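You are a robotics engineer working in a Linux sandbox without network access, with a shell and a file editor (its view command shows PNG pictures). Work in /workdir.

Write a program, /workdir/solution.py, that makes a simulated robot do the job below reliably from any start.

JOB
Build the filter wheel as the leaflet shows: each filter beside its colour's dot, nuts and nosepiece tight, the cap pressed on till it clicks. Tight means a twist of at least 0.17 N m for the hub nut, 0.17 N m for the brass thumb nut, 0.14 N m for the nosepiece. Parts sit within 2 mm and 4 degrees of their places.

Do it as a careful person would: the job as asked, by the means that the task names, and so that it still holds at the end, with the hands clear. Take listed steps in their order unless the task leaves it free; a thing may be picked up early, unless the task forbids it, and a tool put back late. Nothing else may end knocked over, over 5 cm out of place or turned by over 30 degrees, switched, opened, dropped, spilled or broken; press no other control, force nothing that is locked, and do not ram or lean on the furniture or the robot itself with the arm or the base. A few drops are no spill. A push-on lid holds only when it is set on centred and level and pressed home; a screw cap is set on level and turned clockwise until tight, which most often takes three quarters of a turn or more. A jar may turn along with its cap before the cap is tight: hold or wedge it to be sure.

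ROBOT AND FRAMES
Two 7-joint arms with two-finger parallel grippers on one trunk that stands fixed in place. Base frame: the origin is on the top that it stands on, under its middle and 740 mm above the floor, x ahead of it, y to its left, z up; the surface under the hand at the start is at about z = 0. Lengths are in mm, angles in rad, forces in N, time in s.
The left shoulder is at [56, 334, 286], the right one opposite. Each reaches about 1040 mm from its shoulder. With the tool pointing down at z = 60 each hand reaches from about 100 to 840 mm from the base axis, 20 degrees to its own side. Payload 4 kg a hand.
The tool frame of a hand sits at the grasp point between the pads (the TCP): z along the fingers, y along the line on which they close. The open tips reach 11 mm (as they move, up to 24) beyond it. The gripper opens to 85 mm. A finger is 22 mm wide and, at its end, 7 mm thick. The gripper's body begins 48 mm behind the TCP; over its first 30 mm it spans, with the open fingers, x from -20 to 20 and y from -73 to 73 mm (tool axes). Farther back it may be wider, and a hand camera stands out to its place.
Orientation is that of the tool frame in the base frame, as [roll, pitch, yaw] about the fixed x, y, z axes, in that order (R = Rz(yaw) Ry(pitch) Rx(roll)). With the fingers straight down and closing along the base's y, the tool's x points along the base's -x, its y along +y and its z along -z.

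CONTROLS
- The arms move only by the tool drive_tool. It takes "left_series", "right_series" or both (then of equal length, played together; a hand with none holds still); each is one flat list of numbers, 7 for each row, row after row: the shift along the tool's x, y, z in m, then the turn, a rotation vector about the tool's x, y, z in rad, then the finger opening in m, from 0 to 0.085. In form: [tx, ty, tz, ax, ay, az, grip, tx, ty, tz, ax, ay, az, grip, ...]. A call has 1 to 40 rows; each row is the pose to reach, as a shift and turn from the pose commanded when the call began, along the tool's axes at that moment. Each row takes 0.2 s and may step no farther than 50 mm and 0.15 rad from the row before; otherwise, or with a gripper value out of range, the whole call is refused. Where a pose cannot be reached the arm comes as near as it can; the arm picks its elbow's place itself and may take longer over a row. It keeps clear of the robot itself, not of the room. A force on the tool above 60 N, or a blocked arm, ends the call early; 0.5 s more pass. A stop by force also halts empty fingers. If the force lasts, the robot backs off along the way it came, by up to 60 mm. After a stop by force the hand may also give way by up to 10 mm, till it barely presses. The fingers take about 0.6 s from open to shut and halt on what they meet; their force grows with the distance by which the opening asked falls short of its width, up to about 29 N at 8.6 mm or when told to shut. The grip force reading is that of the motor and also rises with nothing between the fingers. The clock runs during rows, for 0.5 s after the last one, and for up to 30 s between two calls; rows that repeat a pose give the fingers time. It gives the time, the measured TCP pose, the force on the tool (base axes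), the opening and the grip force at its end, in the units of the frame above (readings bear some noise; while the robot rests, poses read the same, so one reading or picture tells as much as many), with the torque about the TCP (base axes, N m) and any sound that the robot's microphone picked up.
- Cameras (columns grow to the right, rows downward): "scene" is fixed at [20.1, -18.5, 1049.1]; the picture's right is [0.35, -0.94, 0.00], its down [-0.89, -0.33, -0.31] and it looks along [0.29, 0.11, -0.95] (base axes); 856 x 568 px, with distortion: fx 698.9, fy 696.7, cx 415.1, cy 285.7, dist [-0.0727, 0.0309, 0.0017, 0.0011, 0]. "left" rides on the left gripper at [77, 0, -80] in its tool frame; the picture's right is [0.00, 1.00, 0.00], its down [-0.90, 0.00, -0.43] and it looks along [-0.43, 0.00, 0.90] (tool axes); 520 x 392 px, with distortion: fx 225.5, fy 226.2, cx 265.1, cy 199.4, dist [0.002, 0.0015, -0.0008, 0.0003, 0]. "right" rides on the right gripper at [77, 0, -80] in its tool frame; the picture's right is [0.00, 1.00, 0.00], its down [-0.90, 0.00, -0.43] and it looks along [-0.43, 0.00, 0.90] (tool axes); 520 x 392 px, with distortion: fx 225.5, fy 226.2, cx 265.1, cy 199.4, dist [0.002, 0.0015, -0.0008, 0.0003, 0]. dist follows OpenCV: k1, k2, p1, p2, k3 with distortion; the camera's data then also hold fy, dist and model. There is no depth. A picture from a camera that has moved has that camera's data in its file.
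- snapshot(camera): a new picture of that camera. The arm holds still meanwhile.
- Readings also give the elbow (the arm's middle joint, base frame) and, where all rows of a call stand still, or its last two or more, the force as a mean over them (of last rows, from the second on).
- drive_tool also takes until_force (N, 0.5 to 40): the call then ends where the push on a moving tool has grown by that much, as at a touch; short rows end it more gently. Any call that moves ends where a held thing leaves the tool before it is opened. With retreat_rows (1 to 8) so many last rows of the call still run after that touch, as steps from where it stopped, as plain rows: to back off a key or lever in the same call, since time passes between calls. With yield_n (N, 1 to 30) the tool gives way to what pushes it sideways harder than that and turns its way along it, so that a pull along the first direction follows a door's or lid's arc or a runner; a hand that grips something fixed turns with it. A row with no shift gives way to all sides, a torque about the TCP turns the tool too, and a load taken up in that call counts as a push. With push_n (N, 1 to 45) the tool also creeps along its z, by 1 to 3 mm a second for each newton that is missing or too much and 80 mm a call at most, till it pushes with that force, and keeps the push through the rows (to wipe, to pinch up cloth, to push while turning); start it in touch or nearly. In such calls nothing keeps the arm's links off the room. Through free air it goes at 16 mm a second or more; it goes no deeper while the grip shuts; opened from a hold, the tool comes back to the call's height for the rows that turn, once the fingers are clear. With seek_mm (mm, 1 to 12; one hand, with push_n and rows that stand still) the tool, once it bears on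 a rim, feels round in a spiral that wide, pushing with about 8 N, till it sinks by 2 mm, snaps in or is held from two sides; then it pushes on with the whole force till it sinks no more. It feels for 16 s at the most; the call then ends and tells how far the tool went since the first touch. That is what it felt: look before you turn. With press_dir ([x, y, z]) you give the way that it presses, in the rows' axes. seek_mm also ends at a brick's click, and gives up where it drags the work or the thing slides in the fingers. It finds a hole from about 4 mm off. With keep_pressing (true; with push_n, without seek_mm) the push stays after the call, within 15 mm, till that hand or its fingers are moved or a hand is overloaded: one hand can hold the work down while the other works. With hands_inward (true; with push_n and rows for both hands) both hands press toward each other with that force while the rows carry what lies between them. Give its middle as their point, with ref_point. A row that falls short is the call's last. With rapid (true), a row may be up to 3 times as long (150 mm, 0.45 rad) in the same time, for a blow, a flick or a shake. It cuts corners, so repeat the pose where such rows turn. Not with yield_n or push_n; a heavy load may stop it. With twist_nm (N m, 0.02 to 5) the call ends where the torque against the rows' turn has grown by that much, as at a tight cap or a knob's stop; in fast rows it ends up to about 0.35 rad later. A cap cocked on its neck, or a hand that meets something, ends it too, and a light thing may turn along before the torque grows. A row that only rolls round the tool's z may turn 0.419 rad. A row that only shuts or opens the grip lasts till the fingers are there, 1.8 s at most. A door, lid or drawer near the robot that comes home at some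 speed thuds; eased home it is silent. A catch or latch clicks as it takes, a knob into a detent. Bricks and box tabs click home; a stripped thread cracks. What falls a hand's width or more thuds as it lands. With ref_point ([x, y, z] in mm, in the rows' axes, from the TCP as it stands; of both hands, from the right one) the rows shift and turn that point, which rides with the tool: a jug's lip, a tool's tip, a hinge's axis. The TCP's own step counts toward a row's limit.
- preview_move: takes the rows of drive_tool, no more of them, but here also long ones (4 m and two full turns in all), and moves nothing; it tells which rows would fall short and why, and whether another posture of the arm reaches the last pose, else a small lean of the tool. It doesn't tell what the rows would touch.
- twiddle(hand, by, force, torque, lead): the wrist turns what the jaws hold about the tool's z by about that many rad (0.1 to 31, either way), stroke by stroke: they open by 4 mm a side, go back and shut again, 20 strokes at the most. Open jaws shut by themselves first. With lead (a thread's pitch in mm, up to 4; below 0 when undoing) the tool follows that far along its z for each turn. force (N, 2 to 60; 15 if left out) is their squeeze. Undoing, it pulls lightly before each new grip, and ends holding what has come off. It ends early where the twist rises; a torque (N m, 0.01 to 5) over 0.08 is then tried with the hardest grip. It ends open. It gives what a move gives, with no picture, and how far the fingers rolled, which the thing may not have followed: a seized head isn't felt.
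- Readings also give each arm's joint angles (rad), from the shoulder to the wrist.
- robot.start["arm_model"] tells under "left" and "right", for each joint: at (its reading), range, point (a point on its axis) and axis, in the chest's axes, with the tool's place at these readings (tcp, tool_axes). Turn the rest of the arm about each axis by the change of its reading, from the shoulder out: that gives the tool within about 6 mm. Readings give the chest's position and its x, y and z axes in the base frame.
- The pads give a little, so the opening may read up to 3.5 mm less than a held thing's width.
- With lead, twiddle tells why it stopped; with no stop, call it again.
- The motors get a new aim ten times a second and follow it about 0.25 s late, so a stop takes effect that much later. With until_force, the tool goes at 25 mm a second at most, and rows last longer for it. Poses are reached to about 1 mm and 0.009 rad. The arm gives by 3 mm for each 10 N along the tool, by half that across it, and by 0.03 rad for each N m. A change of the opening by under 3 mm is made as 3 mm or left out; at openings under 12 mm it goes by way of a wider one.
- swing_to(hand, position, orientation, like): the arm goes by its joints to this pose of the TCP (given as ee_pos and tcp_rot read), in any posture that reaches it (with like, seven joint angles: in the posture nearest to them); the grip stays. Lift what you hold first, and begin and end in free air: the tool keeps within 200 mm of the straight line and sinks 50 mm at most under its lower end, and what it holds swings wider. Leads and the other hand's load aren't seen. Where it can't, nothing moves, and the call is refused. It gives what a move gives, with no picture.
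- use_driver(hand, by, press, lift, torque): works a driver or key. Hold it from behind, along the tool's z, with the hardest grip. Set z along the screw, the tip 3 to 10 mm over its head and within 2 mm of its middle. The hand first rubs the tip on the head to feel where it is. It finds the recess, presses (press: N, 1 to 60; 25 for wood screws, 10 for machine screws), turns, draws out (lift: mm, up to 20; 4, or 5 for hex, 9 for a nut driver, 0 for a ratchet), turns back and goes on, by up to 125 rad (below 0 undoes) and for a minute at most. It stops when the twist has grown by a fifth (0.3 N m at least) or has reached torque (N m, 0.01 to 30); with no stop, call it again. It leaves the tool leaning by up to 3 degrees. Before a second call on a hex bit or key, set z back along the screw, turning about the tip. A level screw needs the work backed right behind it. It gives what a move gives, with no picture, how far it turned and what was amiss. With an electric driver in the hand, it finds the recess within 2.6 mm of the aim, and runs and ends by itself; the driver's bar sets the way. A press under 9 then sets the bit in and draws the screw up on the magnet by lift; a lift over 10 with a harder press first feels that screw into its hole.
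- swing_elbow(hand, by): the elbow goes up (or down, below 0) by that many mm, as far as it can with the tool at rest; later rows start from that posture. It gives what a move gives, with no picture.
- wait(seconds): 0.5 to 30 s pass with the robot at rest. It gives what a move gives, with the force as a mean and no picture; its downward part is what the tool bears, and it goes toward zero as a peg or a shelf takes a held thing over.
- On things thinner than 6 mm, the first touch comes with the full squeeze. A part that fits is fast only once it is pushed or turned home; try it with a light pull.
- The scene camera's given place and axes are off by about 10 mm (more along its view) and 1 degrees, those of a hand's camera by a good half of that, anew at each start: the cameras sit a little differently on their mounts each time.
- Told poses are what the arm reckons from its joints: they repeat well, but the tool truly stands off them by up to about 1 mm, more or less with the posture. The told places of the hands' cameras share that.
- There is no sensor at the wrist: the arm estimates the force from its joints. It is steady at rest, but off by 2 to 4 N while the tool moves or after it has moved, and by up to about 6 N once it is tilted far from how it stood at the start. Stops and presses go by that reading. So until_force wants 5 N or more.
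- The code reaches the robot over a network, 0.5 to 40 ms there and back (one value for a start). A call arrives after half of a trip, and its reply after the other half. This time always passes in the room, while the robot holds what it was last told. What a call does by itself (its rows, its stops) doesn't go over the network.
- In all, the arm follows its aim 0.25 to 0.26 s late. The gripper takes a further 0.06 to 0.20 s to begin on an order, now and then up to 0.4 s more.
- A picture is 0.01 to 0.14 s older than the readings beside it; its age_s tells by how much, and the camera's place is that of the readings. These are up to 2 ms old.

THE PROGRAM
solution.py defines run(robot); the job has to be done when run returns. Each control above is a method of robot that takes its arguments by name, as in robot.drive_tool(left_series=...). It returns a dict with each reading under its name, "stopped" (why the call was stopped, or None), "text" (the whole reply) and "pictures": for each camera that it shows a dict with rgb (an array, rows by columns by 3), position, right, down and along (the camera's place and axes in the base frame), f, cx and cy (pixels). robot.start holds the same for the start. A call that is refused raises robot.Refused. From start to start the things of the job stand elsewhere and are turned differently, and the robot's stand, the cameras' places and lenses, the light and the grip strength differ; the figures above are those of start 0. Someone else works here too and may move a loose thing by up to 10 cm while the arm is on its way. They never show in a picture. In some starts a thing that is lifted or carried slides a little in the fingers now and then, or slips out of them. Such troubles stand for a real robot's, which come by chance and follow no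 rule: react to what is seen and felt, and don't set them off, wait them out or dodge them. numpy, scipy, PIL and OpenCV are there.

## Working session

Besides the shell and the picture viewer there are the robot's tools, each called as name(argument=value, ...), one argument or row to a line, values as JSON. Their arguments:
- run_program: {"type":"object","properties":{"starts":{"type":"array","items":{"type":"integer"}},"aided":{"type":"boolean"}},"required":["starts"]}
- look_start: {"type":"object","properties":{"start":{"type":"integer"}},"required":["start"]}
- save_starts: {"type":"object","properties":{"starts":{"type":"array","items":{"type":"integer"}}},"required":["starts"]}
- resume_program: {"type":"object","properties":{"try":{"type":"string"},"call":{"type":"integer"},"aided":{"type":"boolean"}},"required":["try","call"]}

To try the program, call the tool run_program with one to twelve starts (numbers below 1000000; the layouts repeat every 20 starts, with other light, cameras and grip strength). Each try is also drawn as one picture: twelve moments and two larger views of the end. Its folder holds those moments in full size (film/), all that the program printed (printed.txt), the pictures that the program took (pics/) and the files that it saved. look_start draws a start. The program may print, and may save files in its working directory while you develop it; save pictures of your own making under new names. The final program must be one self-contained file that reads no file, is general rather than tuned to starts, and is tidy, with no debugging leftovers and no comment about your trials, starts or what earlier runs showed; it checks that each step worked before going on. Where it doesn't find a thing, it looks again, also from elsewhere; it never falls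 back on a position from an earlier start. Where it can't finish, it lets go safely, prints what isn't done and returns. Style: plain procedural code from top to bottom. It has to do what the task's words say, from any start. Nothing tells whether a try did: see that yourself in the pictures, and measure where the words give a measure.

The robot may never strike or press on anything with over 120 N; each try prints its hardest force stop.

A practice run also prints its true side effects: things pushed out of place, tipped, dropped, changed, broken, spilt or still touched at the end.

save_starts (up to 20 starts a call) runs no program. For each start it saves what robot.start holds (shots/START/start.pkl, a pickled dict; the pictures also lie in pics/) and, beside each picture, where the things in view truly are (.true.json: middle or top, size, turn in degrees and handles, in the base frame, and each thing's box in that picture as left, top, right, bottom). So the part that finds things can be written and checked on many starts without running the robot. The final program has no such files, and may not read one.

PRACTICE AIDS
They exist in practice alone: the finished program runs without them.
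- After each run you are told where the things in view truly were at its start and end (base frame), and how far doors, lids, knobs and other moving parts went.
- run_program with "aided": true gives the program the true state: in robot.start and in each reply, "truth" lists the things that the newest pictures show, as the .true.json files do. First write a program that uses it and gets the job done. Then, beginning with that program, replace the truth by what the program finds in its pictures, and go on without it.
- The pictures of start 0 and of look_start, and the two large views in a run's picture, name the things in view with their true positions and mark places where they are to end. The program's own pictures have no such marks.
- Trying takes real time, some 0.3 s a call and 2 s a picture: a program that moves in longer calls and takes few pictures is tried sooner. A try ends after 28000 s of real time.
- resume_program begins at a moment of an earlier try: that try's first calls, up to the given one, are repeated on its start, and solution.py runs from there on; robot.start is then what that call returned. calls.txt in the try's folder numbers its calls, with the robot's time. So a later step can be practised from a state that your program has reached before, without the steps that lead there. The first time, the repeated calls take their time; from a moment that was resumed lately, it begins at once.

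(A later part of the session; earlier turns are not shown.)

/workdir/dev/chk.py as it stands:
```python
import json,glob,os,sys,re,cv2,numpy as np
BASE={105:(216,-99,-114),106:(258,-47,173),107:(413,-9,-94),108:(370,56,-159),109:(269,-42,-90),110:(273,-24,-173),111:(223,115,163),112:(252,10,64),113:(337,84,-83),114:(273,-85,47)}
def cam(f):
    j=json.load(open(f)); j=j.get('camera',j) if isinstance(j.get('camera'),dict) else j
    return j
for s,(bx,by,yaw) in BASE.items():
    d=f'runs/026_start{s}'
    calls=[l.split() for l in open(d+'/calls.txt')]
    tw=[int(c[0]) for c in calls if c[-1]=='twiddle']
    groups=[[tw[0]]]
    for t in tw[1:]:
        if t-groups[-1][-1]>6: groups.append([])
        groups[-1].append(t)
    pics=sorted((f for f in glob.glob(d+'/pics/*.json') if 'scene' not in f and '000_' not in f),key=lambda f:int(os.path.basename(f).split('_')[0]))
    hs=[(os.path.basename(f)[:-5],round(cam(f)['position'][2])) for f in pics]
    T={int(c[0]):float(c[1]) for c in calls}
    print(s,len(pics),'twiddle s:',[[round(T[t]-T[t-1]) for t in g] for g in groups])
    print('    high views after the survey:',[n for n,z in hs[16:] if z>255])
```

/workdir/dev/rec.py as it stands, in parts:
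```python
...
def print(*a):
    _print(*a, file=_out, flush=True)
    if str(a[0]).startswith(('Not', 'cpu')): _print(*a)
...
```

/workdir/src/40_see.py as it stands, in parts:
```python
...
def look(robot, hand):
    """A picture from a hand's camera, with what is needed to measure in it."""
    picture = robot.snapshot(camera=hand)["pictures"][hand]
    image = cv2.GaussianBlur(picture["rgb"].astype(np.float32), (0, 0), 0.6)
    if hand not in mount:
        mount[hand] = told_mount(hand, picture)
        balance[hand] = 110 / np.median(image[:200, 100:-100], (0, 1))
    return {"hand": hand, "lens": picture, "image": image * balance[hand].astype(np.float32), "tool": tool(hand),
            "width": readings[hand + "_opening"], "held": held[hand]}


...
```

```bash
cd /workdir && grep -h -A1 'twiddle' runs/025_start97/debug.txt | cut -c1-330 | head -44; cat > dev/chk2.py <<'EOF'
import json,glob,os,sys,cv2,numpy as np
exec(open('dev/chk.py').read().split('for s,(bx')[0])
ANG={"red": -90, "orange": -30, "yellow": 30,"green": 90, "blue": 150, "purple": 210}
HUE={"red":2,"orange":23,"yellow":48,"green":123,"blue":-138,"purple":-86}
C=np.array([[1,-.5,-.5],[0,.866,-.866]])
def proj(j,P):
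    R=np.array([j['right'],j['down'],j['along']]);L=(P-j['position'])@R.T
    return np.stack([j['cx']+j['f']*L[...,0]/L[...,2],j['cy']+j['fy']*L[...,1]/L[...,2]],-1)
def top(f,b,z,half=85,n=300):
    j=cam(f);im=cv2.imread(f[:-5]+'.png');a=np.radians(b[2])
    u,v=np.meshgrid(np.linspace(-half,half,n),np.linspace(half,-half,n))
    P=np.stack([b[0]+u*np.cos(a)-v*np.sin(a),b[1]+u*np.sin(a)+v*np.cos(a),0*u+z],-1)
    return cv2.remap(im,proj(j,P).astype(np.float32),None,cv2.INTER_CUBIC)
A=[];B=[]
for s,b in BASE.items():
    d=f'runs/026_start{s}'
    calls=[l.split() for l in open(d+'/calls.txt')]
    tw=[int(c[0]) for c in calls if c[-1]=='twiddle']
    end=next(a for a,c in zip(tw,tw[1:]) if c-a>6)
    pics=sorted((f for f in glob.glob(d+'/pics/*.json') if 'scene' not in f and '000_' not in f),key=lambda f:int(os.path.basename(f).split('_')[0]))
    num=lambda f:int(os.path.basename(f).split('_')[0])
    best=(-1,None)
    for f in pics:
        if num(f)<end:
            t=top(f,b,37,85,171).astype(float)[...,::-1];sc=0
            for k,a in ANG.items():
                x,y=int(85+40*np.cos(np.radians(a))),int(85-40*np.sin(np.radians(a)))
                p=t[y-13:y+14,x-13:x+14].reshape(-1,3);ch=p@C.T/(p.mean(1)[:,None]+20)
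                h=np.degrees(np.arctan2(ch[:,1],ch[:,0]));sc+=np.sqrt(((np.linalg.norm(ch,axis=1)>.2)&(abs((h-HUE[k]+180)%360-180)<16)).mean())
            if sc>best[0]: best=(sc,f)
    t=top(best[1],b,32,72,256);cv2.putText(t,'%d #%d'%(s,num(best[1])),(3,16),0,.55,(255,255,255),2);A.append(t)
    f=[f for f in pics if num(f)>end][1]
    t=top(f,b,42,72,256);t=np.clip(255*(t/255.)**.6,0,255).astype(np.uint8);cv2.putText(t,'%d #%d'%(s,num(f)),(3,16),0,.55,(255,255,255),2);B.append(t)
cv2.imwrite('v/final_filters.png',np.vstack([np.hstack(A[:5]),np.hstack(A[5:])]))
cv2.imwrite('v/final_keeper.png',np.vstack([np.hstack(B[:5]),np.hstack(B[5:])]))
EOF
python3 dev/chk2.py
```

```text
   #308 twiddle t=552.8 fingers rolled: 6.283 | strokes: 3
[309]  ran down 6.28 False 5.29
   #310 twiddle t=582.0 fingers rolled: 6.283 | strokes: 3
[311]  ran down 6.28 False 4.44
   #312 twiddle t=611.6 fingers rolled: 6.283 | strokes: 3
[313]  ran down 6.28 False 3.59
   #314 twiddle t=641.1 fingers rolled: 6.283 | strokes: 3
[315]  ran down 6.28 False 2.74
   #316 twiddle t=670.6 fingers rolled: 6.283 | strokes: 3
[317]  ran down 6.28 False 1.89
   #318 twiddle t=708.8 fingers rolled: 5.62 | strokes: 4 | stopped: the twist at the wrist rose to the torque asked for
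[319]  ran down 5.62 True 1.13
   #320 twiddle t=720.7 fingers rolled: 1.501 | strokes: 2
[321]  tightened 0 [0.08, 0.06, 0.04, 0.02, 0.01]
   #322 twiddle t=737.8 fingers rolled: 0.384 | strokes: 2 | stopped: the twist at the wrist rose to the torque asked for
[323]  ran down 0.38 True 1.08
   #324 twiddle t=747.2 fingers rolled: 1.501 | strokes: 2
[325]  tightened 0 [0.06, 0.04, 0.02, 0.01]
   #326 twiddle t=762.4 fingers rolled: 0.0 | strokes: 2 | stopped: the twist at the wrist rose to the torque asked for
[327]  ran down 0.0 True 1.08
   #328 twiddle t=771.8 fingers rolled: 1.501 | strokes: 2
[329]  tightened 0 [0.04, 0.02, 0.01]
   #330 twiddle t=787.2 fingers rolled: 0.0 | strokes: 2 | stopped: the twist at the wrist rose to the torque asked for
[331]  ran down 0.0 True 1.08
   #332 twiddle t=801.8 fingers rolled: 0.384 | strokes: 2 | stopped: the twist at the wrist rose to the torque asked for
[333]  tightened 1 [0.02, 0.01]
   #334 twiddle t=816.6 fingers rolled: 0.384 | strokes: 2 | stopped: the twist at the wrist rose to the torque asked for
[335]  ran down 0.38 True 1.02
   #336 twiddle t=831.7 fingers rolled: 0.384 | strokes: 2 | stopped: the twist at the wrist rose to the torque asked for
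[337]  tightened 2 [0.01]
--
   #375 twiddle t=902.9 fingers rolled: 6.283 | strokes: 3
[376]  ran down 6.28 False 5.44
   #377 twiddle t=932.5 fingers rolled: 6.283 | strokes: 3
[378]  ran down 6.28 False 4.59
   #379 twiddle t=962.0 fingers rolled: 6.283 | strokes: 3
[380]  ran down 6.28 False 3.74
   #381 twiddle t=991.6 fingers rolled: 6.283 | strokes: 3
[382]  ran down 6.28 False 2.89
   #383 twiddle t=1021.2 fingers rolled: 6.283 | strokes: 3
[384]  ran down 6.28 False 2.04
   #385 twiddle t=1059.0 fingers rolled: 5.672 | strokes: 4 | stopped: the twist at the wrist rose to the torque asked for
[386]  ran down 5.67 True 1.28
   #387 twiddle t=1080.9 fingers rolled: 1.501 | strokes: 2
```

View /workdir/v/final_filters.png

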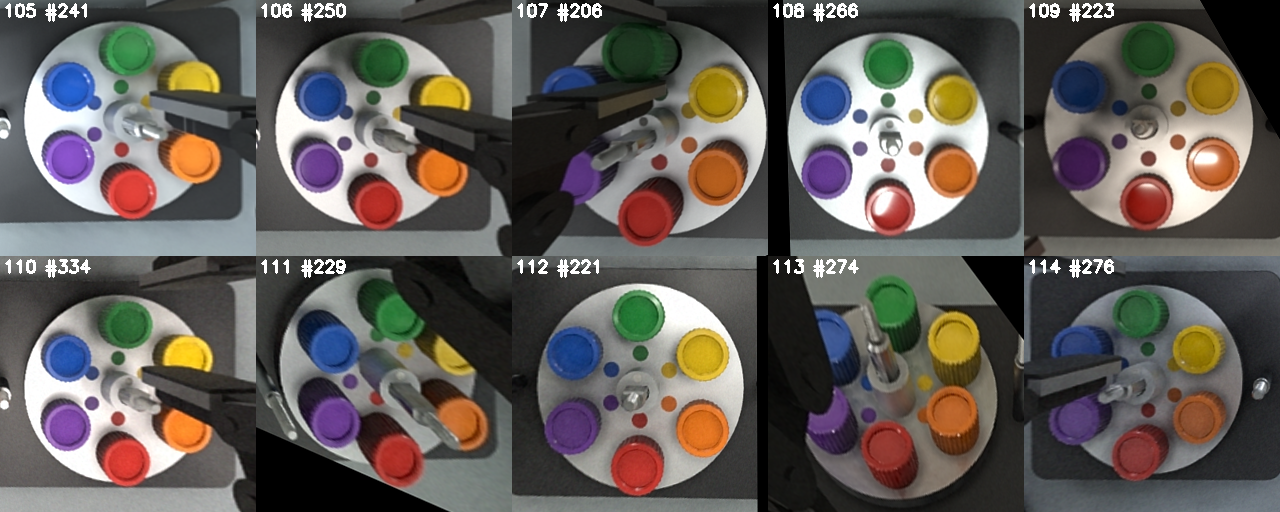

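View /workdir/v/final_keeper.png

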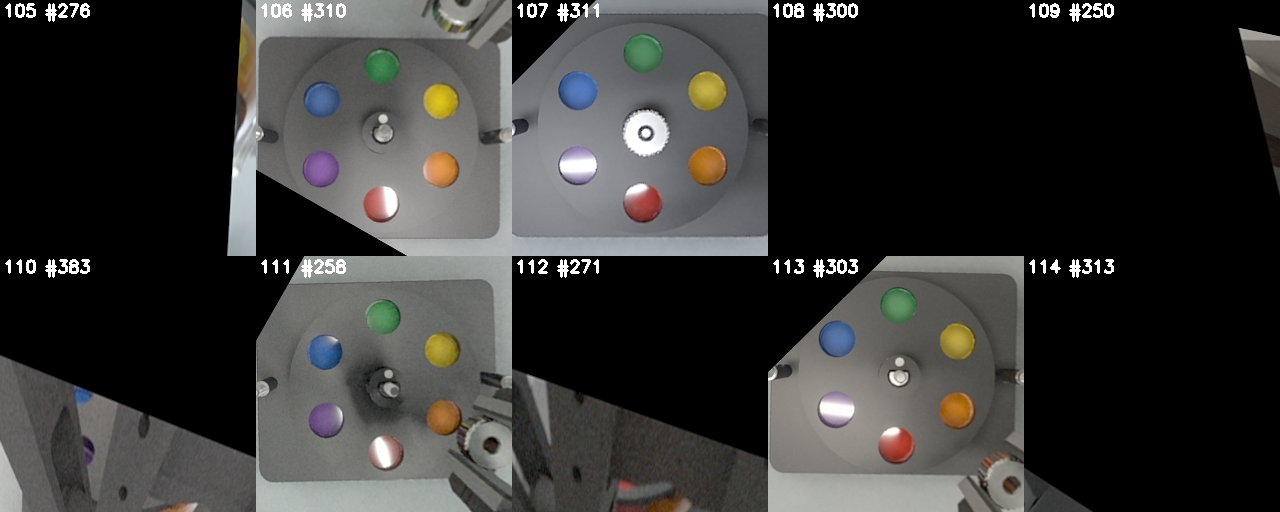

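```bash
cd /workdir && cat > dev/chk3.py <<'EOF'
src=open('dev/chk2.py').read().split('A=[];B=[]')[0]; exec(src)
B=[];S=[]
for s,b in BASE.items():
    d=f'runs/026_start{s}'
    calls=[l.split() for l in open(d+'/calls.txt')]
    tw=[int(c[0]) for c in calls if c[-1]=='twiddle']
    snaps=[int(c[0]) for c in calls if c[-1]=='snapshot']
    end=next(a for a,c in zip(tw,tw[1:]) if c-a>6)
    pics=sorted((f for f in glob.glob(d+'/pics/*.json') if 'scene' not in f and '000_' not in f),key=lambda f:int(os.path.basename(f).split('_')[0]))
    assert len(pics)==len(snaps),(s,len(pics),len(snaps))
    f=[f for f,n in zip(pics,snaps) if n>end][1]
    t=top(f,b,42,72,256);t=np.clip(255*(t/255.)**.7,0,255).astype(np.uint8);cv2.putText(t,'%d'%s,(3,16),0,.55,(255,255,255),2);B.append(t)
    hi=[i for i,f in enumerate(pics) if cam(f)['position'][2]>255 and i>=16]
    firsts=[i for i in hi if i-1 not in hi and os.path.basename(pics[i])[:3] not in('054','056')]
    for i in firsts:
        row=[]
        for k in (i-2,i-1,i,i+3):
            im=cv2.resize(cv2.imread(pics[k][:-5]+'.png'),(325,245),interpolation=cv2.INTER_AREA);cv2.putText(im,'%d call %d'%(s,snaps[k]),(3,16),0,.55,(0,255,255),2);row.append(im)
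        S.append(np.hstack(row))
        print(s,snaps[i],[c[-1][:5] for c in calls[snaps[i-1]:snaps[i]]])
cv2.imwrite('v/final_keeper.png',np.vstack([np.hstack(B[:5]),np.hstack(B[5:])]))
h=(len(S)+1)//2
cv2.imwrite('v/final_s1.png',np.vstack(S[:h]));cv2.imwrite('v/final_s2.png',np.vstack(S[h:]))
EOF
python3 dev/chk3.py
```

```text
105 281 ['drive', 'drive', 'snaps']
106 61 ['drive', 'drive', 'drive', 'drive', 'drive', 'drive', 'drive', 'drive', 'snaps']
107 275 ['drive', 'drive', 'snaps']
109 329 ['drive', 'drive', 'drive', 'drive', 'drive', 'drive', 'drive', 'swing', 'drive', 'snaps']
109 443 ['drive', 'drive', 'drive', 'drive', 'drive', 'drive', 'snaps']
110 90 ['drive', 'drive', 'drive', 'drive', 'drive', 'drive', 'snaps']
110 120 ['drive', 'drive', 'drive', 'drive', 'drive', 'drive', 'drive', 'drive', 'drive', 'drive', 'drive', 'drive', 'drive', 'drive', 'drive', 'drive', 'snaps']
110 226 ['drive', 'drive', 'drive', 'snaps']
110 447 ['drive', 'drive', 'drive', 'drive', 'drive', 'drive', 'snaps']
114 76 ['drive', 'drive', 'drive', 'drive', 'snaps']
```

View /workdir/v/final_keeper.png

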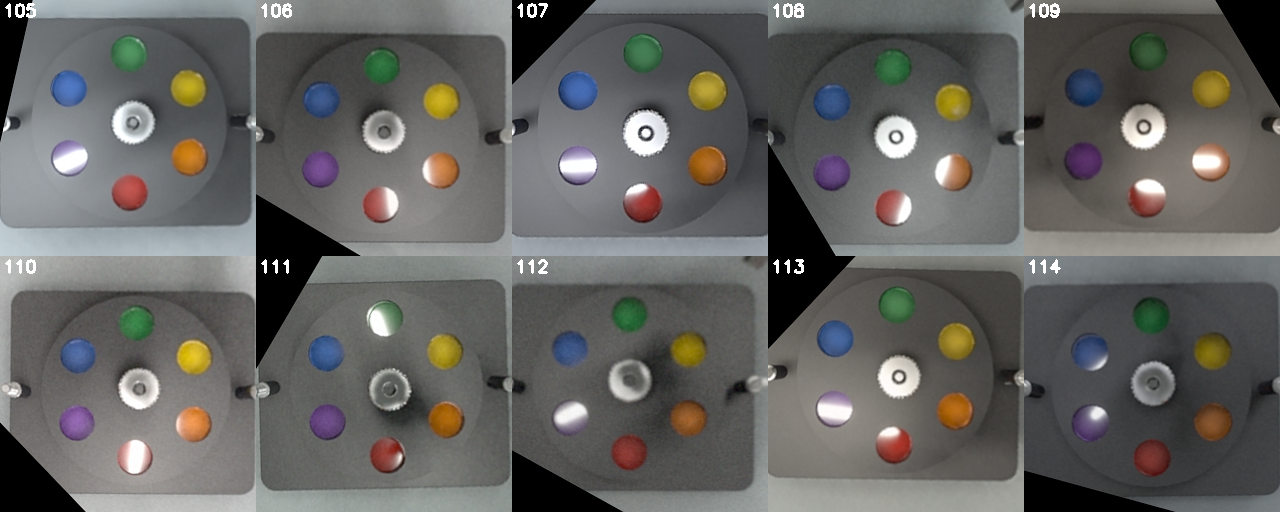

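View /workdir/v/final_s1.png

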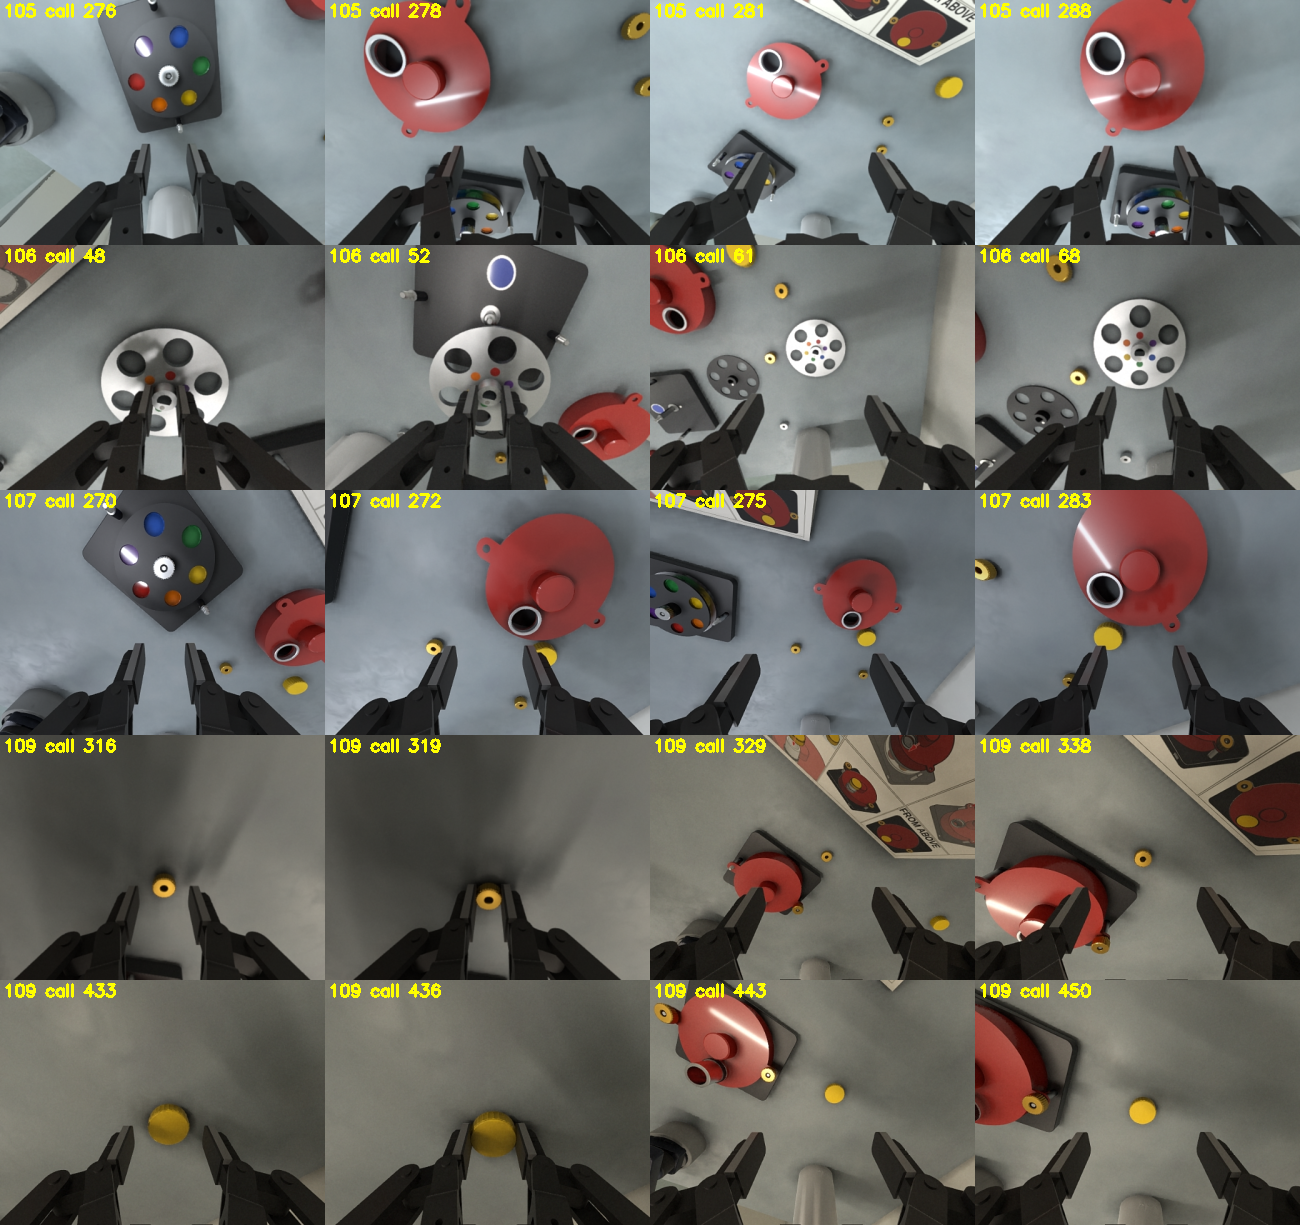

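View /workdir/v/final_s2.png

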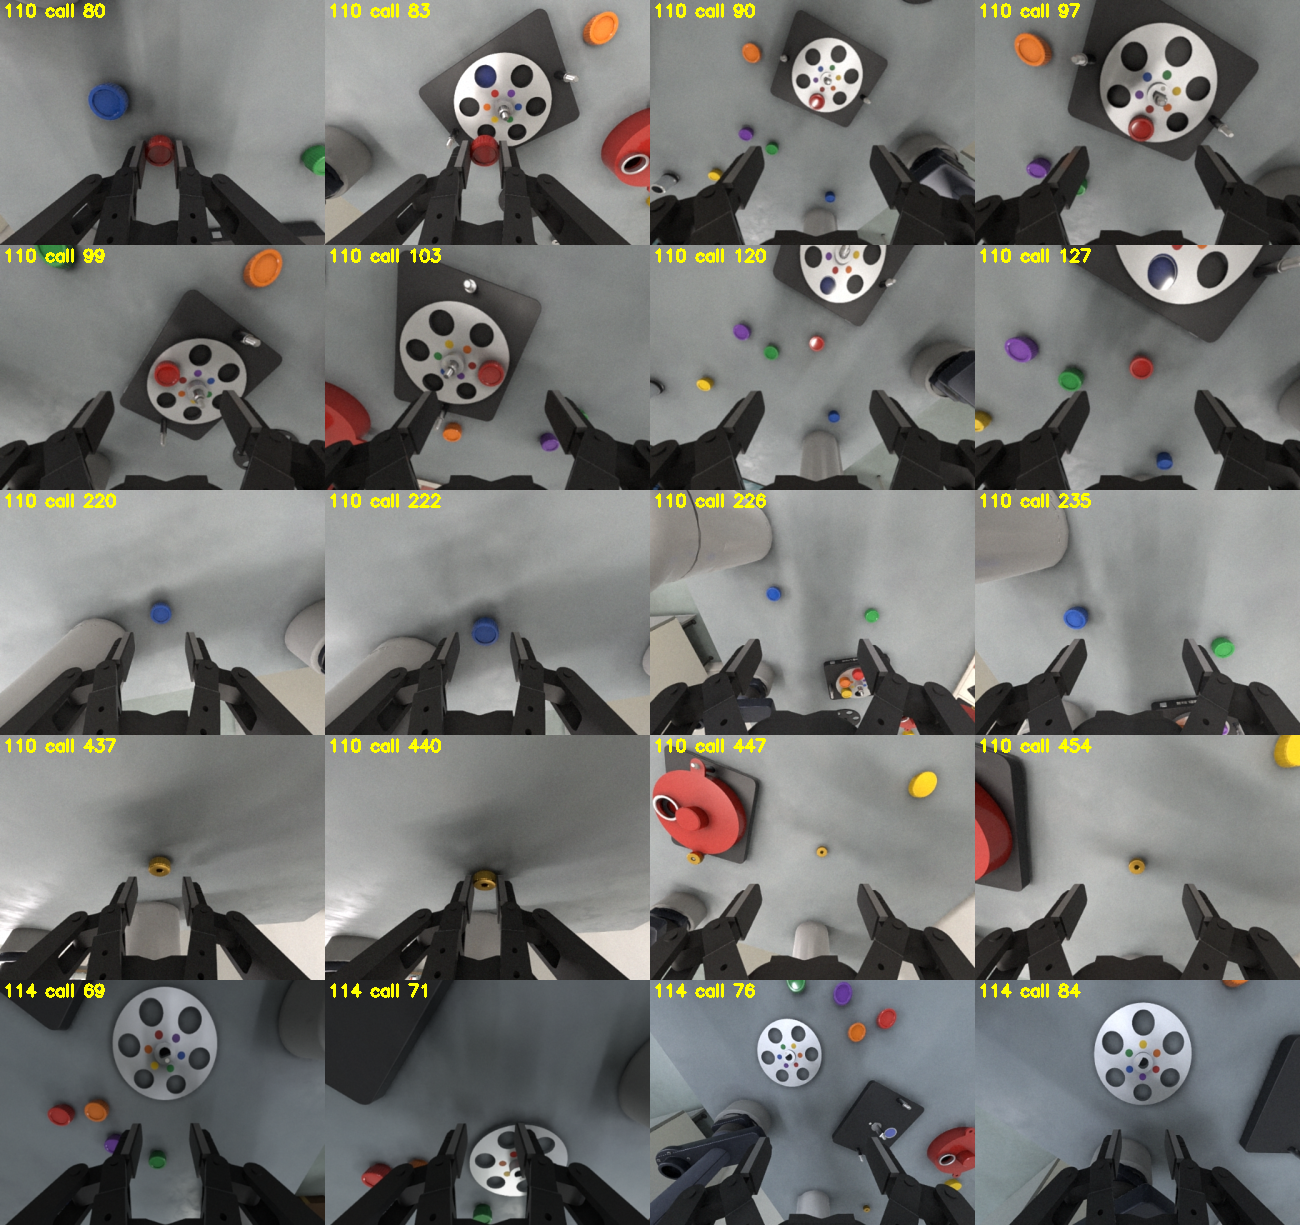

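run_program(
  starts=[115,116,117,118,119,120,121,122,123,124],
)

```text
start 115: the program ran to its end; ended at 1611 s after 508 calls; force stops 0; side effects: none; picture: runs/027_start115/film.png
truly, at the start (base frame, mm): drive base middle [398.0, 25.0, 31.0], turned -176.0 degrees; filter carousel middle [413.0, 244.0, 9.0], turned -66.0 degrees; red filter middle [138.0, 241.0, 8.0], turned 170.0 degrees; orange filter middle [305.0, 174.0, 8.0], turned -91.0 degrees; yellow filter middle [283.0, 363.0, 8.0], turned -37.0 degrees; green filter middle [251.0, 56.0, 8.0], turned 112.0 degrees; blue filter middle [283.0, 421.0, 8.0], turned -79.0 degrees; purple filter middle [207.0, 253.0, 8.0], turned -85.0 degrees; red wheel cover middle [405.0, -206.0, 24.0], turned -82.0 degrees; hub nut middle [66.0, -242.0, 6.0], turned -124.0 degrees; brass thumb nut middle [295.0, -408.0, 6.0], turned -152.0 degrees; nosepiece middle [429.0, 396.0, 20.0], turned -56.0 degrees; yellow dust cap middle [388.0, -384.0, 7.0], turned 1.0 degrees; filter wheel leaflet middle [603.0, 58.0, 133.0], turned -89.0 degrees
truly, at the end (base frame, mm): drive base middle [398.0, 26.0, 31.0], turned -176.0 degrees; red filter middle [395.0, 66.0, 29.0], turned -140.0 degrees; black keeper plate middle [398.0, 26.0, 44.0], turned -176.0 degrees; red wheel cover middle [399.0, 26.0, 42.0], turned -176.0 degrees; brass thumb nut middle [326.0, 21.0, 52.0], turned -35.0 degrees; brass thumb nut middle [470.0, 31.0, 52.0], turned -33.0 degrees; nosepiece middle [396.0, 66.0, 67.0], turned -142.0 degrees; yellow dust cap middle [396.0, 66.0, 83.0], turned 51.0 degrees
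The filter wheel is built.

start 116: the program ran to its end; ended at 816 s after 315 calls; force stops 0; side effects: none; picture: runs/027_start116/film.png
truly, at the start (base frame, mm): drive base middle [245.0, 9.0, 31.0], turned 164.0 degrees; filter carousel middle [454.0, 194.0, 9.0], turned -87.0 degrees; red filter middle [242.0, 218.0, 8.0], turned -100.0 degrees; orange filter middle [294.0, 188.0, 8.0], turned 72.0 degrees; yellow filter middle [379.0, 352.0, 8.0], turned 61.0 degrees; green filter middle [234.0, 144.0, 8.0], turned 35.0 degrees; blue filter middle [242.0, 271.0, 8.0], turned 173.0 degrees; purple filter middle [360.0, 205.0, 8.0], turned -73.0 degrees; black keeper plate middle [269.0, -175.0, 7.0], turned -84.0 degrees; red wheel cover middle [460.0, -21.0, 24.0], turned 81.0 degrees; hub nut middle [162.0, -249.0, 6.0], turned -117.0 degrees; brass thumb nut middle [364.0, -197.0, 6.0], turned 109.0 degrees; brass thumb nut middle [286.0, -367.0, 6.0], turned 22.0 degrees; nosepiece middle [498.0, 315.0, 20.0], turned 133.0 degrees; yellow dust cap middle [402.0, -309.0, 7.0], turned -34.0 degrees; filter wheel leaflet middle [649.0, 67.0, 133.0], turned -89.0 degrees
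truly, at the end (base frame, mm): drive base middle [245.0, 9.0, 31.0], turned 164.0 degrees; filter carousel middle [245.0, 10.0, 29.0], turned 164.0 degrees; red filter middle [256.0, 48.0, 30.0], turned -146.0 degrees; orange filter middle [217.0, 38.0, 29.0], turned 70.0 degrees; yellow filter middle [206.0, 0.0, 29.0], turned -18.0 degrees; green filter middle [234.0, -29.0, 29.0], turned 82.0 degrees; blue filter middle [273.0, -19.0, 29.0], turned 142.0 degrees; purple filter middle [284.0, 19.0, 29.0], turned -105.0 degrees; black keeper plate middle [245.0, 9.0, 44.0], turned 164.0 degrees; red wheel cover middle [460.0, -21.0, 24.0], turned 81.0 degrees; hub nut middle [245.0, 9.0, 56.0], turned -127.0 degrees; brass thumb nut middle [364.0, -197.0, 6.0], turned 109.0 degrees; brass thumb nut middle [286.0, -367.0, 6.0], turned 22.0 degrees; nosepiece middle [498.0, 315.0, 20.0], turned 133.0 degrees; yellow dust cap middle [402.0, -309.0, 7.0], turned -34.0 degrees
Not done: hub nut, cover, thumb nut, thumb nut, nosepiece, cap

start 117: the program ran to its end; ended at 1775 s after 502 calls; force stops 0; side effects: none; picture: runs/027_start117/film.png
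truly, at the start (base frame, mm): drive base middle [378.0, -53.0, 31.0], turned -54.0 degrees; filter carousel middle [408.0, 143.0, 9.0], turned -73.0 degrees; red filter middle [197.0, 188.0, 8.0], turned -83.0 degrees; orange filter middle [221.0, -49.0, 8.0], turned 0.0 degrees; yellow filter middle [410.0, 258.0, 8.0], turned 98.0 degrees; green filter middle [192.0, 129.0, 8.0], turned 39.0 degrees; blue filter middle [273.0, 343.0, 8.0], turned 150.0 degrees; purple filter middle [291.0, 185.0, 8.0], turned -115.0 degrees; black keeper plate middle [115.0, -23.0, 7.0], turned -179.0 degrees; red wheel cover middle [398.0, -263.0, 24.0], turned -94.0 degrees; hub nut middle [252.0, -386.0, 6.0], turned 79.0 degrees; brass thumb nut middle [295.0, -243.0, 6.0], turned -75.0 degrees; brass thumb nut middle [299.0, -431.0, 6.0], turned -79.0 degrees; nosepiece middle [497.0, 290.0, 20.0], turned 58.0 degrees; yellow dust cap middle [492.0, -393.0, 7.0], turned 9.0 degrees; filter wheel leaflet middle [609.0, -50.0, 133.0], turned -90.0 degrees
truly, at the end (base frame, mm): drive base middle [377.0, -52.0, 31.0], turned -54.0 degrees; red filter middle [344.0, -76.0, 29.0], turned -122.0 degrees; black keeper plate middle [376.0, -53.0, 44.0], turned -54.0 degrees; red wheel cover middle [377.0, -53.0, 42.0], turned -54.0 degrees; brass thumb nut middle [419.0, -111.0, 52.0], turned -82.0 degrees; brass thumb nut middle [334.0, 6.0, 52.0], turned 52.0 degrees; nosepiece middle [345.0, -76.0, 67.0], turned 49.0 degrees; yellow dust cap middle [345.0, -76.0, 83.0], turned 61.0 degrees
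The filter wheel is built.

start 118: the program ran to its end; ended at 1502 s after 412 calls; force stops 0; side effects: none; picture: runs/027_start118/film.png
truly, at the start (base frame, mm): drive base middle [336.0, -9.0, 31.0], turned 171.0 degrees; filter carousel middle [419.0, 201.0, 9.0], turned -119.0 degrees; red filter middle [270.0, 282.0, 8.0], turned 135.0 degrees; orange filter middle [201.0, 70.0, 8.0], turned -75.0 degrees; yellow filter middle [452.0, 356.0, 8.0], turned 50.0 degrees; green filter middle [114.0, 52.0, 8.0], turned -76.0 degrees; blue filter middle [176.0, 321.0, 8.0], turned -78.0 degrees; purple filter middle [240.0, 158.0, 8.0], turned -103.0 degrees; black keeper plate middle [196.0, -190.0, 7.0], turned 18.0 degrees; red wheel cover middle [419.0, -231.0, 24.0], turned -89.0 degrees; hub nut middle [307.0, -228.0, 6.0], turned -105.0 degrees; brass thumb nut middle [311.0, -289.0, 6.0], turned 115.0 degrees; brass thumb nut middle [334.0, -398.0, 6.0], turned 125.0 degrees; nosepiece middle [356.0, 426.0, 20.0], turned -113.0 degrees; yellow dust cap middle [414.0, -452.0, 7.0], turned 27.0 degrees; filter wheel leaflet middle [609.0, 0.0, 133.0], turned -90.0 degrees
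truly, at the end (base frame, mm): drive base middle [336.0, -9.0, 31.0], turned 172.0 degrees; red filter middle [342.0, 31.0, 30.0], turned 112.0 degrees; black keeper plate middle [336.0, -9.0, 44.0], turned 172.0 degrees; red wheel cover middle [336.0, -9.0, 42.0], turned 171.0 degrees; brass thumb nut middle [265.0, 1.0, 52.0], turned 43.0 degrees; brass thumb nut middle [407.0, -19.0, 52.0], turned 120.0 degrees; nosepiece middle [342.0, 31.0, 67.0], turned 170.0 degrees; yellow dust cap middle [342.0, 31.0, 83.0], turned 33.0 degrees
The filter wheel is built.

start 119: the program ran to its end; ended at 1576 s after 459 calls; force stops 0; side effects: none; picture: runs/027_start119/film.png
truly, at the start (base frame, mm): drive base middle [307.0, 57.0, 31.0], turned 23.0 degrees; filter carousel middle [471.0, 246.0, 9.0], turned -74.0 degrees; red filter middle [153.0, 214.0, 8.0], turned 179.0 degrees; orange filter middle [335.0, 202.0, 8.0], turned -146.0 degrees; yellow filter middle [477.0, 355.0, 8.0], turned 79.0 degrees; green filter middle [231.0, 208.0, 8.0], turned -54.0 degrees; blue filter middle [345.0, 373.0, 8.0], turned 122.0 degrees; purple filter middle [319.0, 258.0, 8.0], turned -131.0 degrees; black keeper plate middle [201.0, -143.0, 7.0], turned 105.0 degrees; red wheel cover middle [433.0, -144.0, 24.0], turned -91.0 degrees; hub nut middle [237.0, -333.0, 6.0], turned -124.0 degrees; brass thumb nut middle [338.0, -292.0, 6.0], turned -68.0 degrees; brass thumb nut middle [312.0, -343.0, 6.0], turned -104.0 degrees; nosepiece middle [383.0, 436.0, 20.0], turned 14.0 degrees; yellow dust cap middle [488.0, -341.0, 7.0], turned 48.0 degrees; filter wheel leaflet middle [659.0, 50.0, 133.0], turned -90.0 degrees
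truly, at the end (base frame, mm): drive base middle [306.0, 57.0, 31.0], turned 23.0 degrees; red filter middle [323.0, 21.0, 29.0], turned 114.0 degrees; black keeper plate middle [307.0, 57.0, 44.0], turned 23.0 degrees; red wheel cover middle [307.0, 57.0, 42.0], turned 23.0 degrees; brass thumb nut middle [373.0, 86.0, 52.0], turned -113.0 degrees; brass thumb nut middle [240.0, 29.0, 52.0], turned -87.0 degrees; nosepiece middle [323.0, 20.0, 67.0], turned -64.0 degrees; yellow dust cap middle [323.0, 20.0, 83.0], turned 27.0 degrees
The filter wheel is built.

start 120: the program ran to its end; ended at 1574 s after 458 calls; force stops 0; side effects: none; picture: runs/027_start120/film.png
truly, at the start (base frame, mm): drive base middle [413.0, 75.0, 31.0], turned 7.0 degrees; filter carousel middle [448.0, 281.0, 9.0], turned -66.0 degrees; orange filter middle [331.0, 207.0, 8.0], turned 76.0 degrees; yellow filter middle [300.0, 408.0, 8.0], turned -97.0 degrees; green filter middle [216.0, 222.0, 8.0], turned -153.0 degrees; blue filter middle [233.0, 335.0, 8.0], turned 31.0 degrees; purple filter middle [301.0, 276.0, 8.0], turned 107.0 degrees; black keeper plate middle [228.0, -321.0, 7.0], turned 101.0 degrees; red wheel cover middle [455.0, -143.0, 24.0], turned -87.0 degrees; brass thumb nut middle [317.0, -145.0, 6.0], turned -57.0 degrees; brass thumb nut middle [360.0, -242.0, 6.0], turned 9.0 degrees; nosepiece middle [403.0, 454.0, 20.0], turned 169.0 degrees; yellow dust cap middle [348.0, -317.0, 7.0], turned -149.0 degrees; filter wheel leaflet middle [652.0, 76.0, 133.0], turned -88.0 degrees
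truly, at the end (base frame, mm): drive base middle [413.0, 74.0, 31.0], turned 7.0 degrees; red filter middle [418.0, 34.0, 29.0], turned -124.0 degrees; black keeper plate middle [413.0, 75.0, 44.0], turned 7.0 degrees; red wheel cover middle [413.0, 75.0, 42.0], turned 7.0 degrees; brass thumb nut middle [484.0, 83.0, 52.0], turned -99.0 degrees; brass thumb nut middle [341.0, 66.0, 52.0], turned -20.0 degrees; nosepiece middle [418.0, 35.0, 67.0], turned 88.0 degrees; yellow dust cap middle [418.0, 35.0, 83.0], turned -97.0 degrees
The filter wheel is built.

start 121: the program ran to its end; ended at 1473 s after 461 calls; force stops 0; side effects: none; picture: runs/027_start121/film.png
truly, at the start (base frame, mm): drive base middle [402.0, -40.0, 31.0], turned -76.0 degrees; filter carousel middle [443.0, 160.0, 9.0], turned 90.0 degrees; red filter middle [259.0, 152.0, 8.0], turned -121.0 degrees; orange filter middle [317.0, 111.0, 8.0], turned -12.0 degrees; yellow filter middle [293.0, 257.0, 8.0], turned 158.0 degrees; green filter middle [226.0, -69.0, 8.0], turned -137.0 degrees; blue filter middle [145.0, 115.0, 8.0], turned 26.0 degrees; purple filter middle [348.0, 245.0, 8.0], turned 128.0 degrees; black keeper plate middle [190.0, -223.0, 7.0], turned 165.0 degrees; red wheel cover middle [446.0, -249.0, 24.0], turned -91.0 degrees; hub nut middle [215.0, -408.0, 6.0], turned 58.0 degrees; brass thumb nut middle [290.0, -360.0, 6.0], turned -101.0 degrees; brass thumb nut middle [343.0, -385.0, 6.0], turned -82.0 degrees; nosepiece middle [394.0, 310.0, 20.0], turned 77.0 degrees; yellow dust cap middle [359.0, -503.0, 7.0], turned -143.0 degrees; filter wheel leaflet middle [650.0, -37.0, 133.0], turned -88.0 degrees
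truly, at the end (base frame, mm): drive base middle [402.0, -40.0, 31.0], turned -75.0 degrees; red filter middle [363.0, -51.0, 29.0], turned -121.0 degrees; black keeper plate middle [402.0, -40.0, 44.0], turned -75.0 degrees; red wheel cover middle [403.0, -40.0, 42.0], turned -75.0 degrees; brass thumb nut middle [384.0, 29.0, 52.0], turned -72.0 degrees; brass thumb nut middle [420.0, -110.0, 52.0], turned -1.0 degrees; nosepiece middle [364.0, -50.0, 67.0], turned 67.0 degrees; yellow dust cap middle [364.0, -50.0, 83.0], turned -144.0 degrees
The filter wheel is built.

start 122: the program ran to its end; ended at 1480 s after 452 calls; force stops 0; side effects: none; picture: runs/027_start122/film.png
truly, at the start (base frame, mm): drive base middle [410.0, 36.0, 31.0], turned 3.0 degrees; filter carousel middle [429.0, 207.0, 9.0], turned -6.0 degrees; red filter middle [120.0, 139.0, 8.0], turned -117.0 degrees; orange filter middle [162.0, 1.0, 8.0], turned -85.0 degrees; yellow filter middle [182.0, 225.0, 8.0], turned -5.0 degrees; green filter middle [219.0, 142.0, 8.0], turned -83.0 degrees; blue filter middle [264.0, 261.0, 8.0], turned -154.0 degrees; purple filter middle [334.0, 174.0, 8.0], turned -92.0 degrees; black keeper plate middle [205.0, -180.0, 7.0], turned 43.0 degrees; red wheel cover middle [404.0, -190.0, 24.0], turned -99.0 degrees; hub nut middle [320.0, -353.0, 6.0], turned -109.0 degrees; brass thumb nut middle [178.0, -290.0, 6.0], turned 73.0 degrees; brass thumb nut middle [228.0, -470.0, 6.0], turned -98.0 degrees; nosepiece middle [407.0, 377.0, 20.0], turned 150.0 degrees; yellow dust cap middle [502.0, -352.0, 7.0], turned 71.0 degrees; filter wheel leaflet middle [609.0, 0.0, 133.0], turned -90.0 degrees
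truly, at the end (base frame, mm): drive base middle [410.0, 36.0, 31.0], turned 3.0 degrees; red filter middle [412.0, -4.0, 30.0], turned -144.0 degrees; black keeper plate middle [409.0, 36.0, 44.0], turned 2.0 degrees; red wheel cover middle [410.0, 37.0, 42.0], turned 3.0 degrees; brass thumb nut middle [482.0, 39.0, 52.0], turned 43.0 degrees; brass thumb nut middle [338.0, 33.0, 52.0], turned -25.0 degrees; nosepiece middle [412.0, -3.0, 67.0], turned 65.0 degrees; yellow dust cap middle [412.0, -3.0, 83.0], turned 119.0 degrees
The filter wheel is built.

start 123: the program ran to its end; ended at 1536 s after 463 calls; force stops 0; side effects: none; picture: runs/027_start123/film.png
truly, at the start (base frame, mm): drive base middle [358.0, 30.0, 31.0], turned -91.0 degrees; filter carousel middle [426.0, 301.0, 9.0], turned 168.0 degrees; red filter middle [93.0, 225.0, 8.0], turned -58.0 degrees; orange filter middle [280.0, 170.0, 8.0], turned 168.0 degrees; yellow filter middle [322.0, 260.0, 8.0], turned 49.0 degrees; green filter middle [206.0, 76.0, 8.0], turned 116.0 degrees; blue filter middle [254.0, 329.0, 8.0], turned 43.0 degrees; purple filter middle [192.0, 146.0, 8.0], turned -164.0 degrees; black keeper plate middle [162.0, -97.0, 7.0], turned -131.0 degrees; red wheel cover middle [407.0, -152.0, 24.0], turned -88.0 degrees; hub nut middle [349.0, -315.0, 6.0], turned -63.0 degrees; brass thumb nut middle [298.0, -192.0, 6.0], turned -24.0 degrees; brass thumb nut middle [222.0, -349.0, 6.0], turned -49.0 degrees; nosepiece middle [286.0, 384.0, 20.0], turned -10.0 degrees; yellow dust cap middle [416.0, -287.0, 7.0], turned 60.0 degrees; filter wheel leaflet middle [609.0, 50.0, 133.0], turned -90.0 degrees
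truly, at the end (base frame, mm): drive base middle [356.0, 30.0, 31.0], turned -90.0 degrees; red filter middle [316.0, 31.0, 29.0], turned -63.0 degrees; black keeper plate middle [356.0, 30.0, 44.0], turned -91.0 degrees; red wheel cover middle [356.0, 30.0, 42.0], turned -91.0 degrees; brass thumb nut middle [356.0, -42.0, 52.0], turned -6.0 degrees; brass thumb nut middle [357.0, 102.0, 52.0], turned 41.0 degrees; nosepiece middle [316.0, 31.0, 67.0], turned -38.0 degrees; yellow dust cap middle [316.0, 31.0, 83.0], turned 104.0 degrees
The filter wheel is built.

start 124: the program ran to its end; ended at 1528 s after 468 calls; force stops 0; side effects: none; picture: runs/027_start124/film.png
truly, at the start (base frame, mm): drive base middle [274.0, -99.0, 31.0], turned -46.0 degrees; filter carousel middle [502.0, 328.0, 9.0], turned -85.0 degrees; red filter middle [267.0, 138.0, 8.0], turned -17.0 degrees; orange filter middle [346.0, 41.0, 8.0], turned -175.0 degrees; yellow filter middle [321.0, 322.0, 8.0], turned -122.0 degrees; green filter middle [389.0, 148.0, 8.0], turned -73.0 degrees; blue filter middle [91.0, 224.0, 8.0], turned 57.0 degrees; purple filter middle [349.0, 247.0, 8.0], turned 41.0 degrees; black keeper plate middle [186.0, -345.0, 7.0], turned -3.0 degrees; red wheel cover middle [466.0, -187.0, 24.0], turned -86.0 degrees; hub nut middle [230.0, -247.0, 6.0], turned -94.0 degrees; brass thumb nut middle [347.0, -241.0, 6.0], turned 43.0 degrees; brass thumb nut middle [338.0, -289.0, 6.0], turned -76.0 degrees; nosepiece middle [381.0, 383.0, 20.0], turned -66.0 degrees; yellow dust cap middle [641.0, -319.0, 7.0], turned 177.0 degrees; filter wheel leaflet middle [659.0, 0.0, 133.0], turned -90.0 degrees
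truly, at the end (base frame, mm): drive base middle [273.0, -99.0, 31.0], turned -46.0 degrees; red filter middle [244.0, -127.0, 30.0], turned -49.0 degrees; black keeper plate middle [273.0, -99.0, 44.0], turned -47.0 degrees; red wheel cover middle [273.0, -99.0, 42.0], turned -46.0 degrees; brass thumb nut middle [323.0, -151.0, 52.0], turned -9.0 degrees; brass thumb nut middle [223.0, -47.0, 52.0], turned 31.0 degrees; nosepiece middle [244.0, -127.0, 67.0], turned 164.0 degrees; yellow dust cap middle [244.0, -127.0, 83.0], turned -79.0 degrees
The filter wheel is built.
```

```bash
cd /workdir && md5sum solution.py runs/027_start116/solution.py && awk 'NR>=255' runs/027_start116/calls.txt | awk '{printf "%s(%s %.1f) ", $1, substr($4,1,7), $2-p; p=$2}'; echo; cat dev/tw.py; cat dev/r1.py | head -40; grep -h 'shut' runs/025_start9[679]/debug.txt runs/025_start102/debug.txt | grep -i 'hub'
```

```text
e7bc6793385b8750565e3b1543dfcbd8  solution.py
e7bc6793385b8750565e3b1543dfcbd8  runs/027_start116/solution.py
255(drive_t 438.9) 256(drive_t 3.5) 257(drive_t 1.1) 258(drive_t 1.3) 259(snapsho 0.0) 260(drive_t 1.4) 261(snapsho 0.0) 262(drive_t 4.6) 263(drive_t 8.0) 264(snapsho 0.0) 265(drive_t 2.3) 266(snapsho 0.1) 267(drive_t 1.5) 268(drive_t 1.4) 269(snapsho 0.0) 270(drive_t 1.1) 271(drive_t 6.1) 272(snapsho 0.1) 273(drive_t 1.7) 274(snapsho 0.0) 275(drive_t 1.1) 276(drive_t 1.8) 277(twiddle 23.2) 278(drive_t 6.1) 279(twiddle 23.5) 280(drive_t 6.1) 281(twiddle 23.5) 282(drive_t 6.2) 283(twiddle 23.4) 284(drive_t 6.2) 285(twiddle 23.4) 286(drive_t 6.2) 287(twiddle 32.9) 288(drive_t 4.4) 289(twiddle 7.9) 290(drive_t 3.4) 291(twiddle 13.3) 292(drive_t 1.6) 293(twiddle 7.9) 294(drive_t 3.3) 295(twiddle 12.0) 296(drive_t 0.9) 297(twiddle 8.6) 298(drive_t 3.3) 299(twiddle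 13.5) 300(drive_t 1.5) 301(twiddle 16.1) 302(drive_t 3.3) 303(twiddle 13.2) 304(drive_t 1.5) 305(twiddle 8.5) 306(drive_t 3.4) 307(twiddle 12.1) 308(drive_t 1.0) 309(twiddle 8.5) 310(drive_t 3.3) 311(drive_t 1.4) 312(snapsho 0.0) 313(drive_t 1.3) 314(snapsho 0.1) 315(drive_t 4.3) 
import glob,re,sys,os
for d in sorted(glob.glob('/workdir/runs/%s*'%sys.argv[1])):
    out=[];g=''
    for l in open(d+'/debug.txt'):
        m=re.match(r'\[\d+\]  shut (hub nut|thumb nut|nosepiece) ([\d.]+) ([\d.]+)',l)
        if m: g=m.group(3);nm=m.group(1)[0];new=True
        m=re.search(r'twiddle t=\S+ fingers rolled: ([\d.]+) \| strokes: (\d+)(.*)',l)
        if m:
            if new: out.append('\n   '+nm+':');new=False
            out.append('.' if m.group(1)=='6.283' and m.group(2)=='3' else ' %.1f/%s%s'%(float(m.group(1)),m.group(2),'T' if 'rose' in m.group(3) else '?' if m.group(3) else ''))
    print(os.path.basename(d)[4:],'grip',g,''.join(out).replace('\n  ',' |'))
# routes against the true leaflet on the 20 layouts
import sys,glob,json
SRC=sys.argv[1]
exec(open('/workdir/dev/off.py').read().replace('/workdir/src/','/workdir/%s/'%SRC))
def dbg(*a): pass
def layout(s):
    T={}
    for f in glob.glob(f'/workdir/shots/{s}/pics/*.true.json'):
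        d=json.load(open(f));d=d if isinstance(d,list) else d.get('things',d)
        for t in d: T[(t['name'],tuple(t['centre']))]=t
    reset()
    for t in T.values():
        n=NAMES.get(t['name'],t['name'])
        if n in BULK: add_thing(n,upright(*t['centre'][:2],0,np.radians(t['yaw'])))
    return [t for t in T.values() if 'leaflet' in t['name']][0]
def board(lf):
    x,y,_=lf['centre'];s=np.linspace(0,1,30)[:,None];w=np.linspace(-210,210,45)[None]
    return np.stack([x-96+193*s+0*w,y+w+0*s,265*s+0*w],-1).reshape(-1,3)
from scipy.spatial import cKDTree
def one(s):
    lf=layout(s);K=cKDTree(board(lf));out=[];lows=0;tot=0
    def gap(way,balls): return min((K.query(apply(p,balls[:,:3]))[0]-balls[:,3]).min() for p in way)
    if not known('base'): return s,'no base'
    at={h:rest_pose(h) for h in HANDS}
    for step in STEPS:
        name=step[0]
        for _ in range(2):
            if not known(name): break
            (cost,hand,lean,take,give),spot,thing=min([(*plan(t,seat_of(step)),t) for t in known(name)],key=lambda c:c[0][0])
            if not np.isfinite(cost): out.append((name,'NOPLAN'));break
            at[OTHER[hand]]=rest_pose(OTHER[hand]);opening[hand]=GRIP[name][0]+WIDER
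            g=grasp_pose(name,thing['pose'],take,lean);up=shifted(g,(0,0,max(headroom(hand,g),40)))
            g1=gap(route(hand,at[hand],up),loaded_balls(hand));g0=gap([g],loaded_balls(hand))
            held[hand]=(name,np.linalg.inv(g)@thing['pose']);opening[hand]=0;forget(thing)
            dest=seat_of(step) if spot is None else spot
            goal=shifted(carrying(hand,dest,None if name in KEYED and spot is None else give),(0,0,ENTRY[name][0]+4 if spot is None else 14))
            st=shifted(g,(0,0,15));w=low_route(hand,st,goal);lows+=w is not None;tot+=1
            g2=gap(w or high_route(hand,st,goal),loaded_balls(hand))
            if min(g1,g2,g0)<25 or w is None: out.append((name,hand[0],round(g0),round(g1),round(g2),'low' if w else 'high'))
            held[hand]=None;at[hand]=shifted(goal,(0,0,50))
[235]  shut hub nut 22.0 34.5
[287]  shut hub nut 21.7 19.7
[299]  shut hub nut 22.0 19.4
[220]  shut hub nut 21.5 22.6
[216]  shut hub nut 21.5 26.6
```

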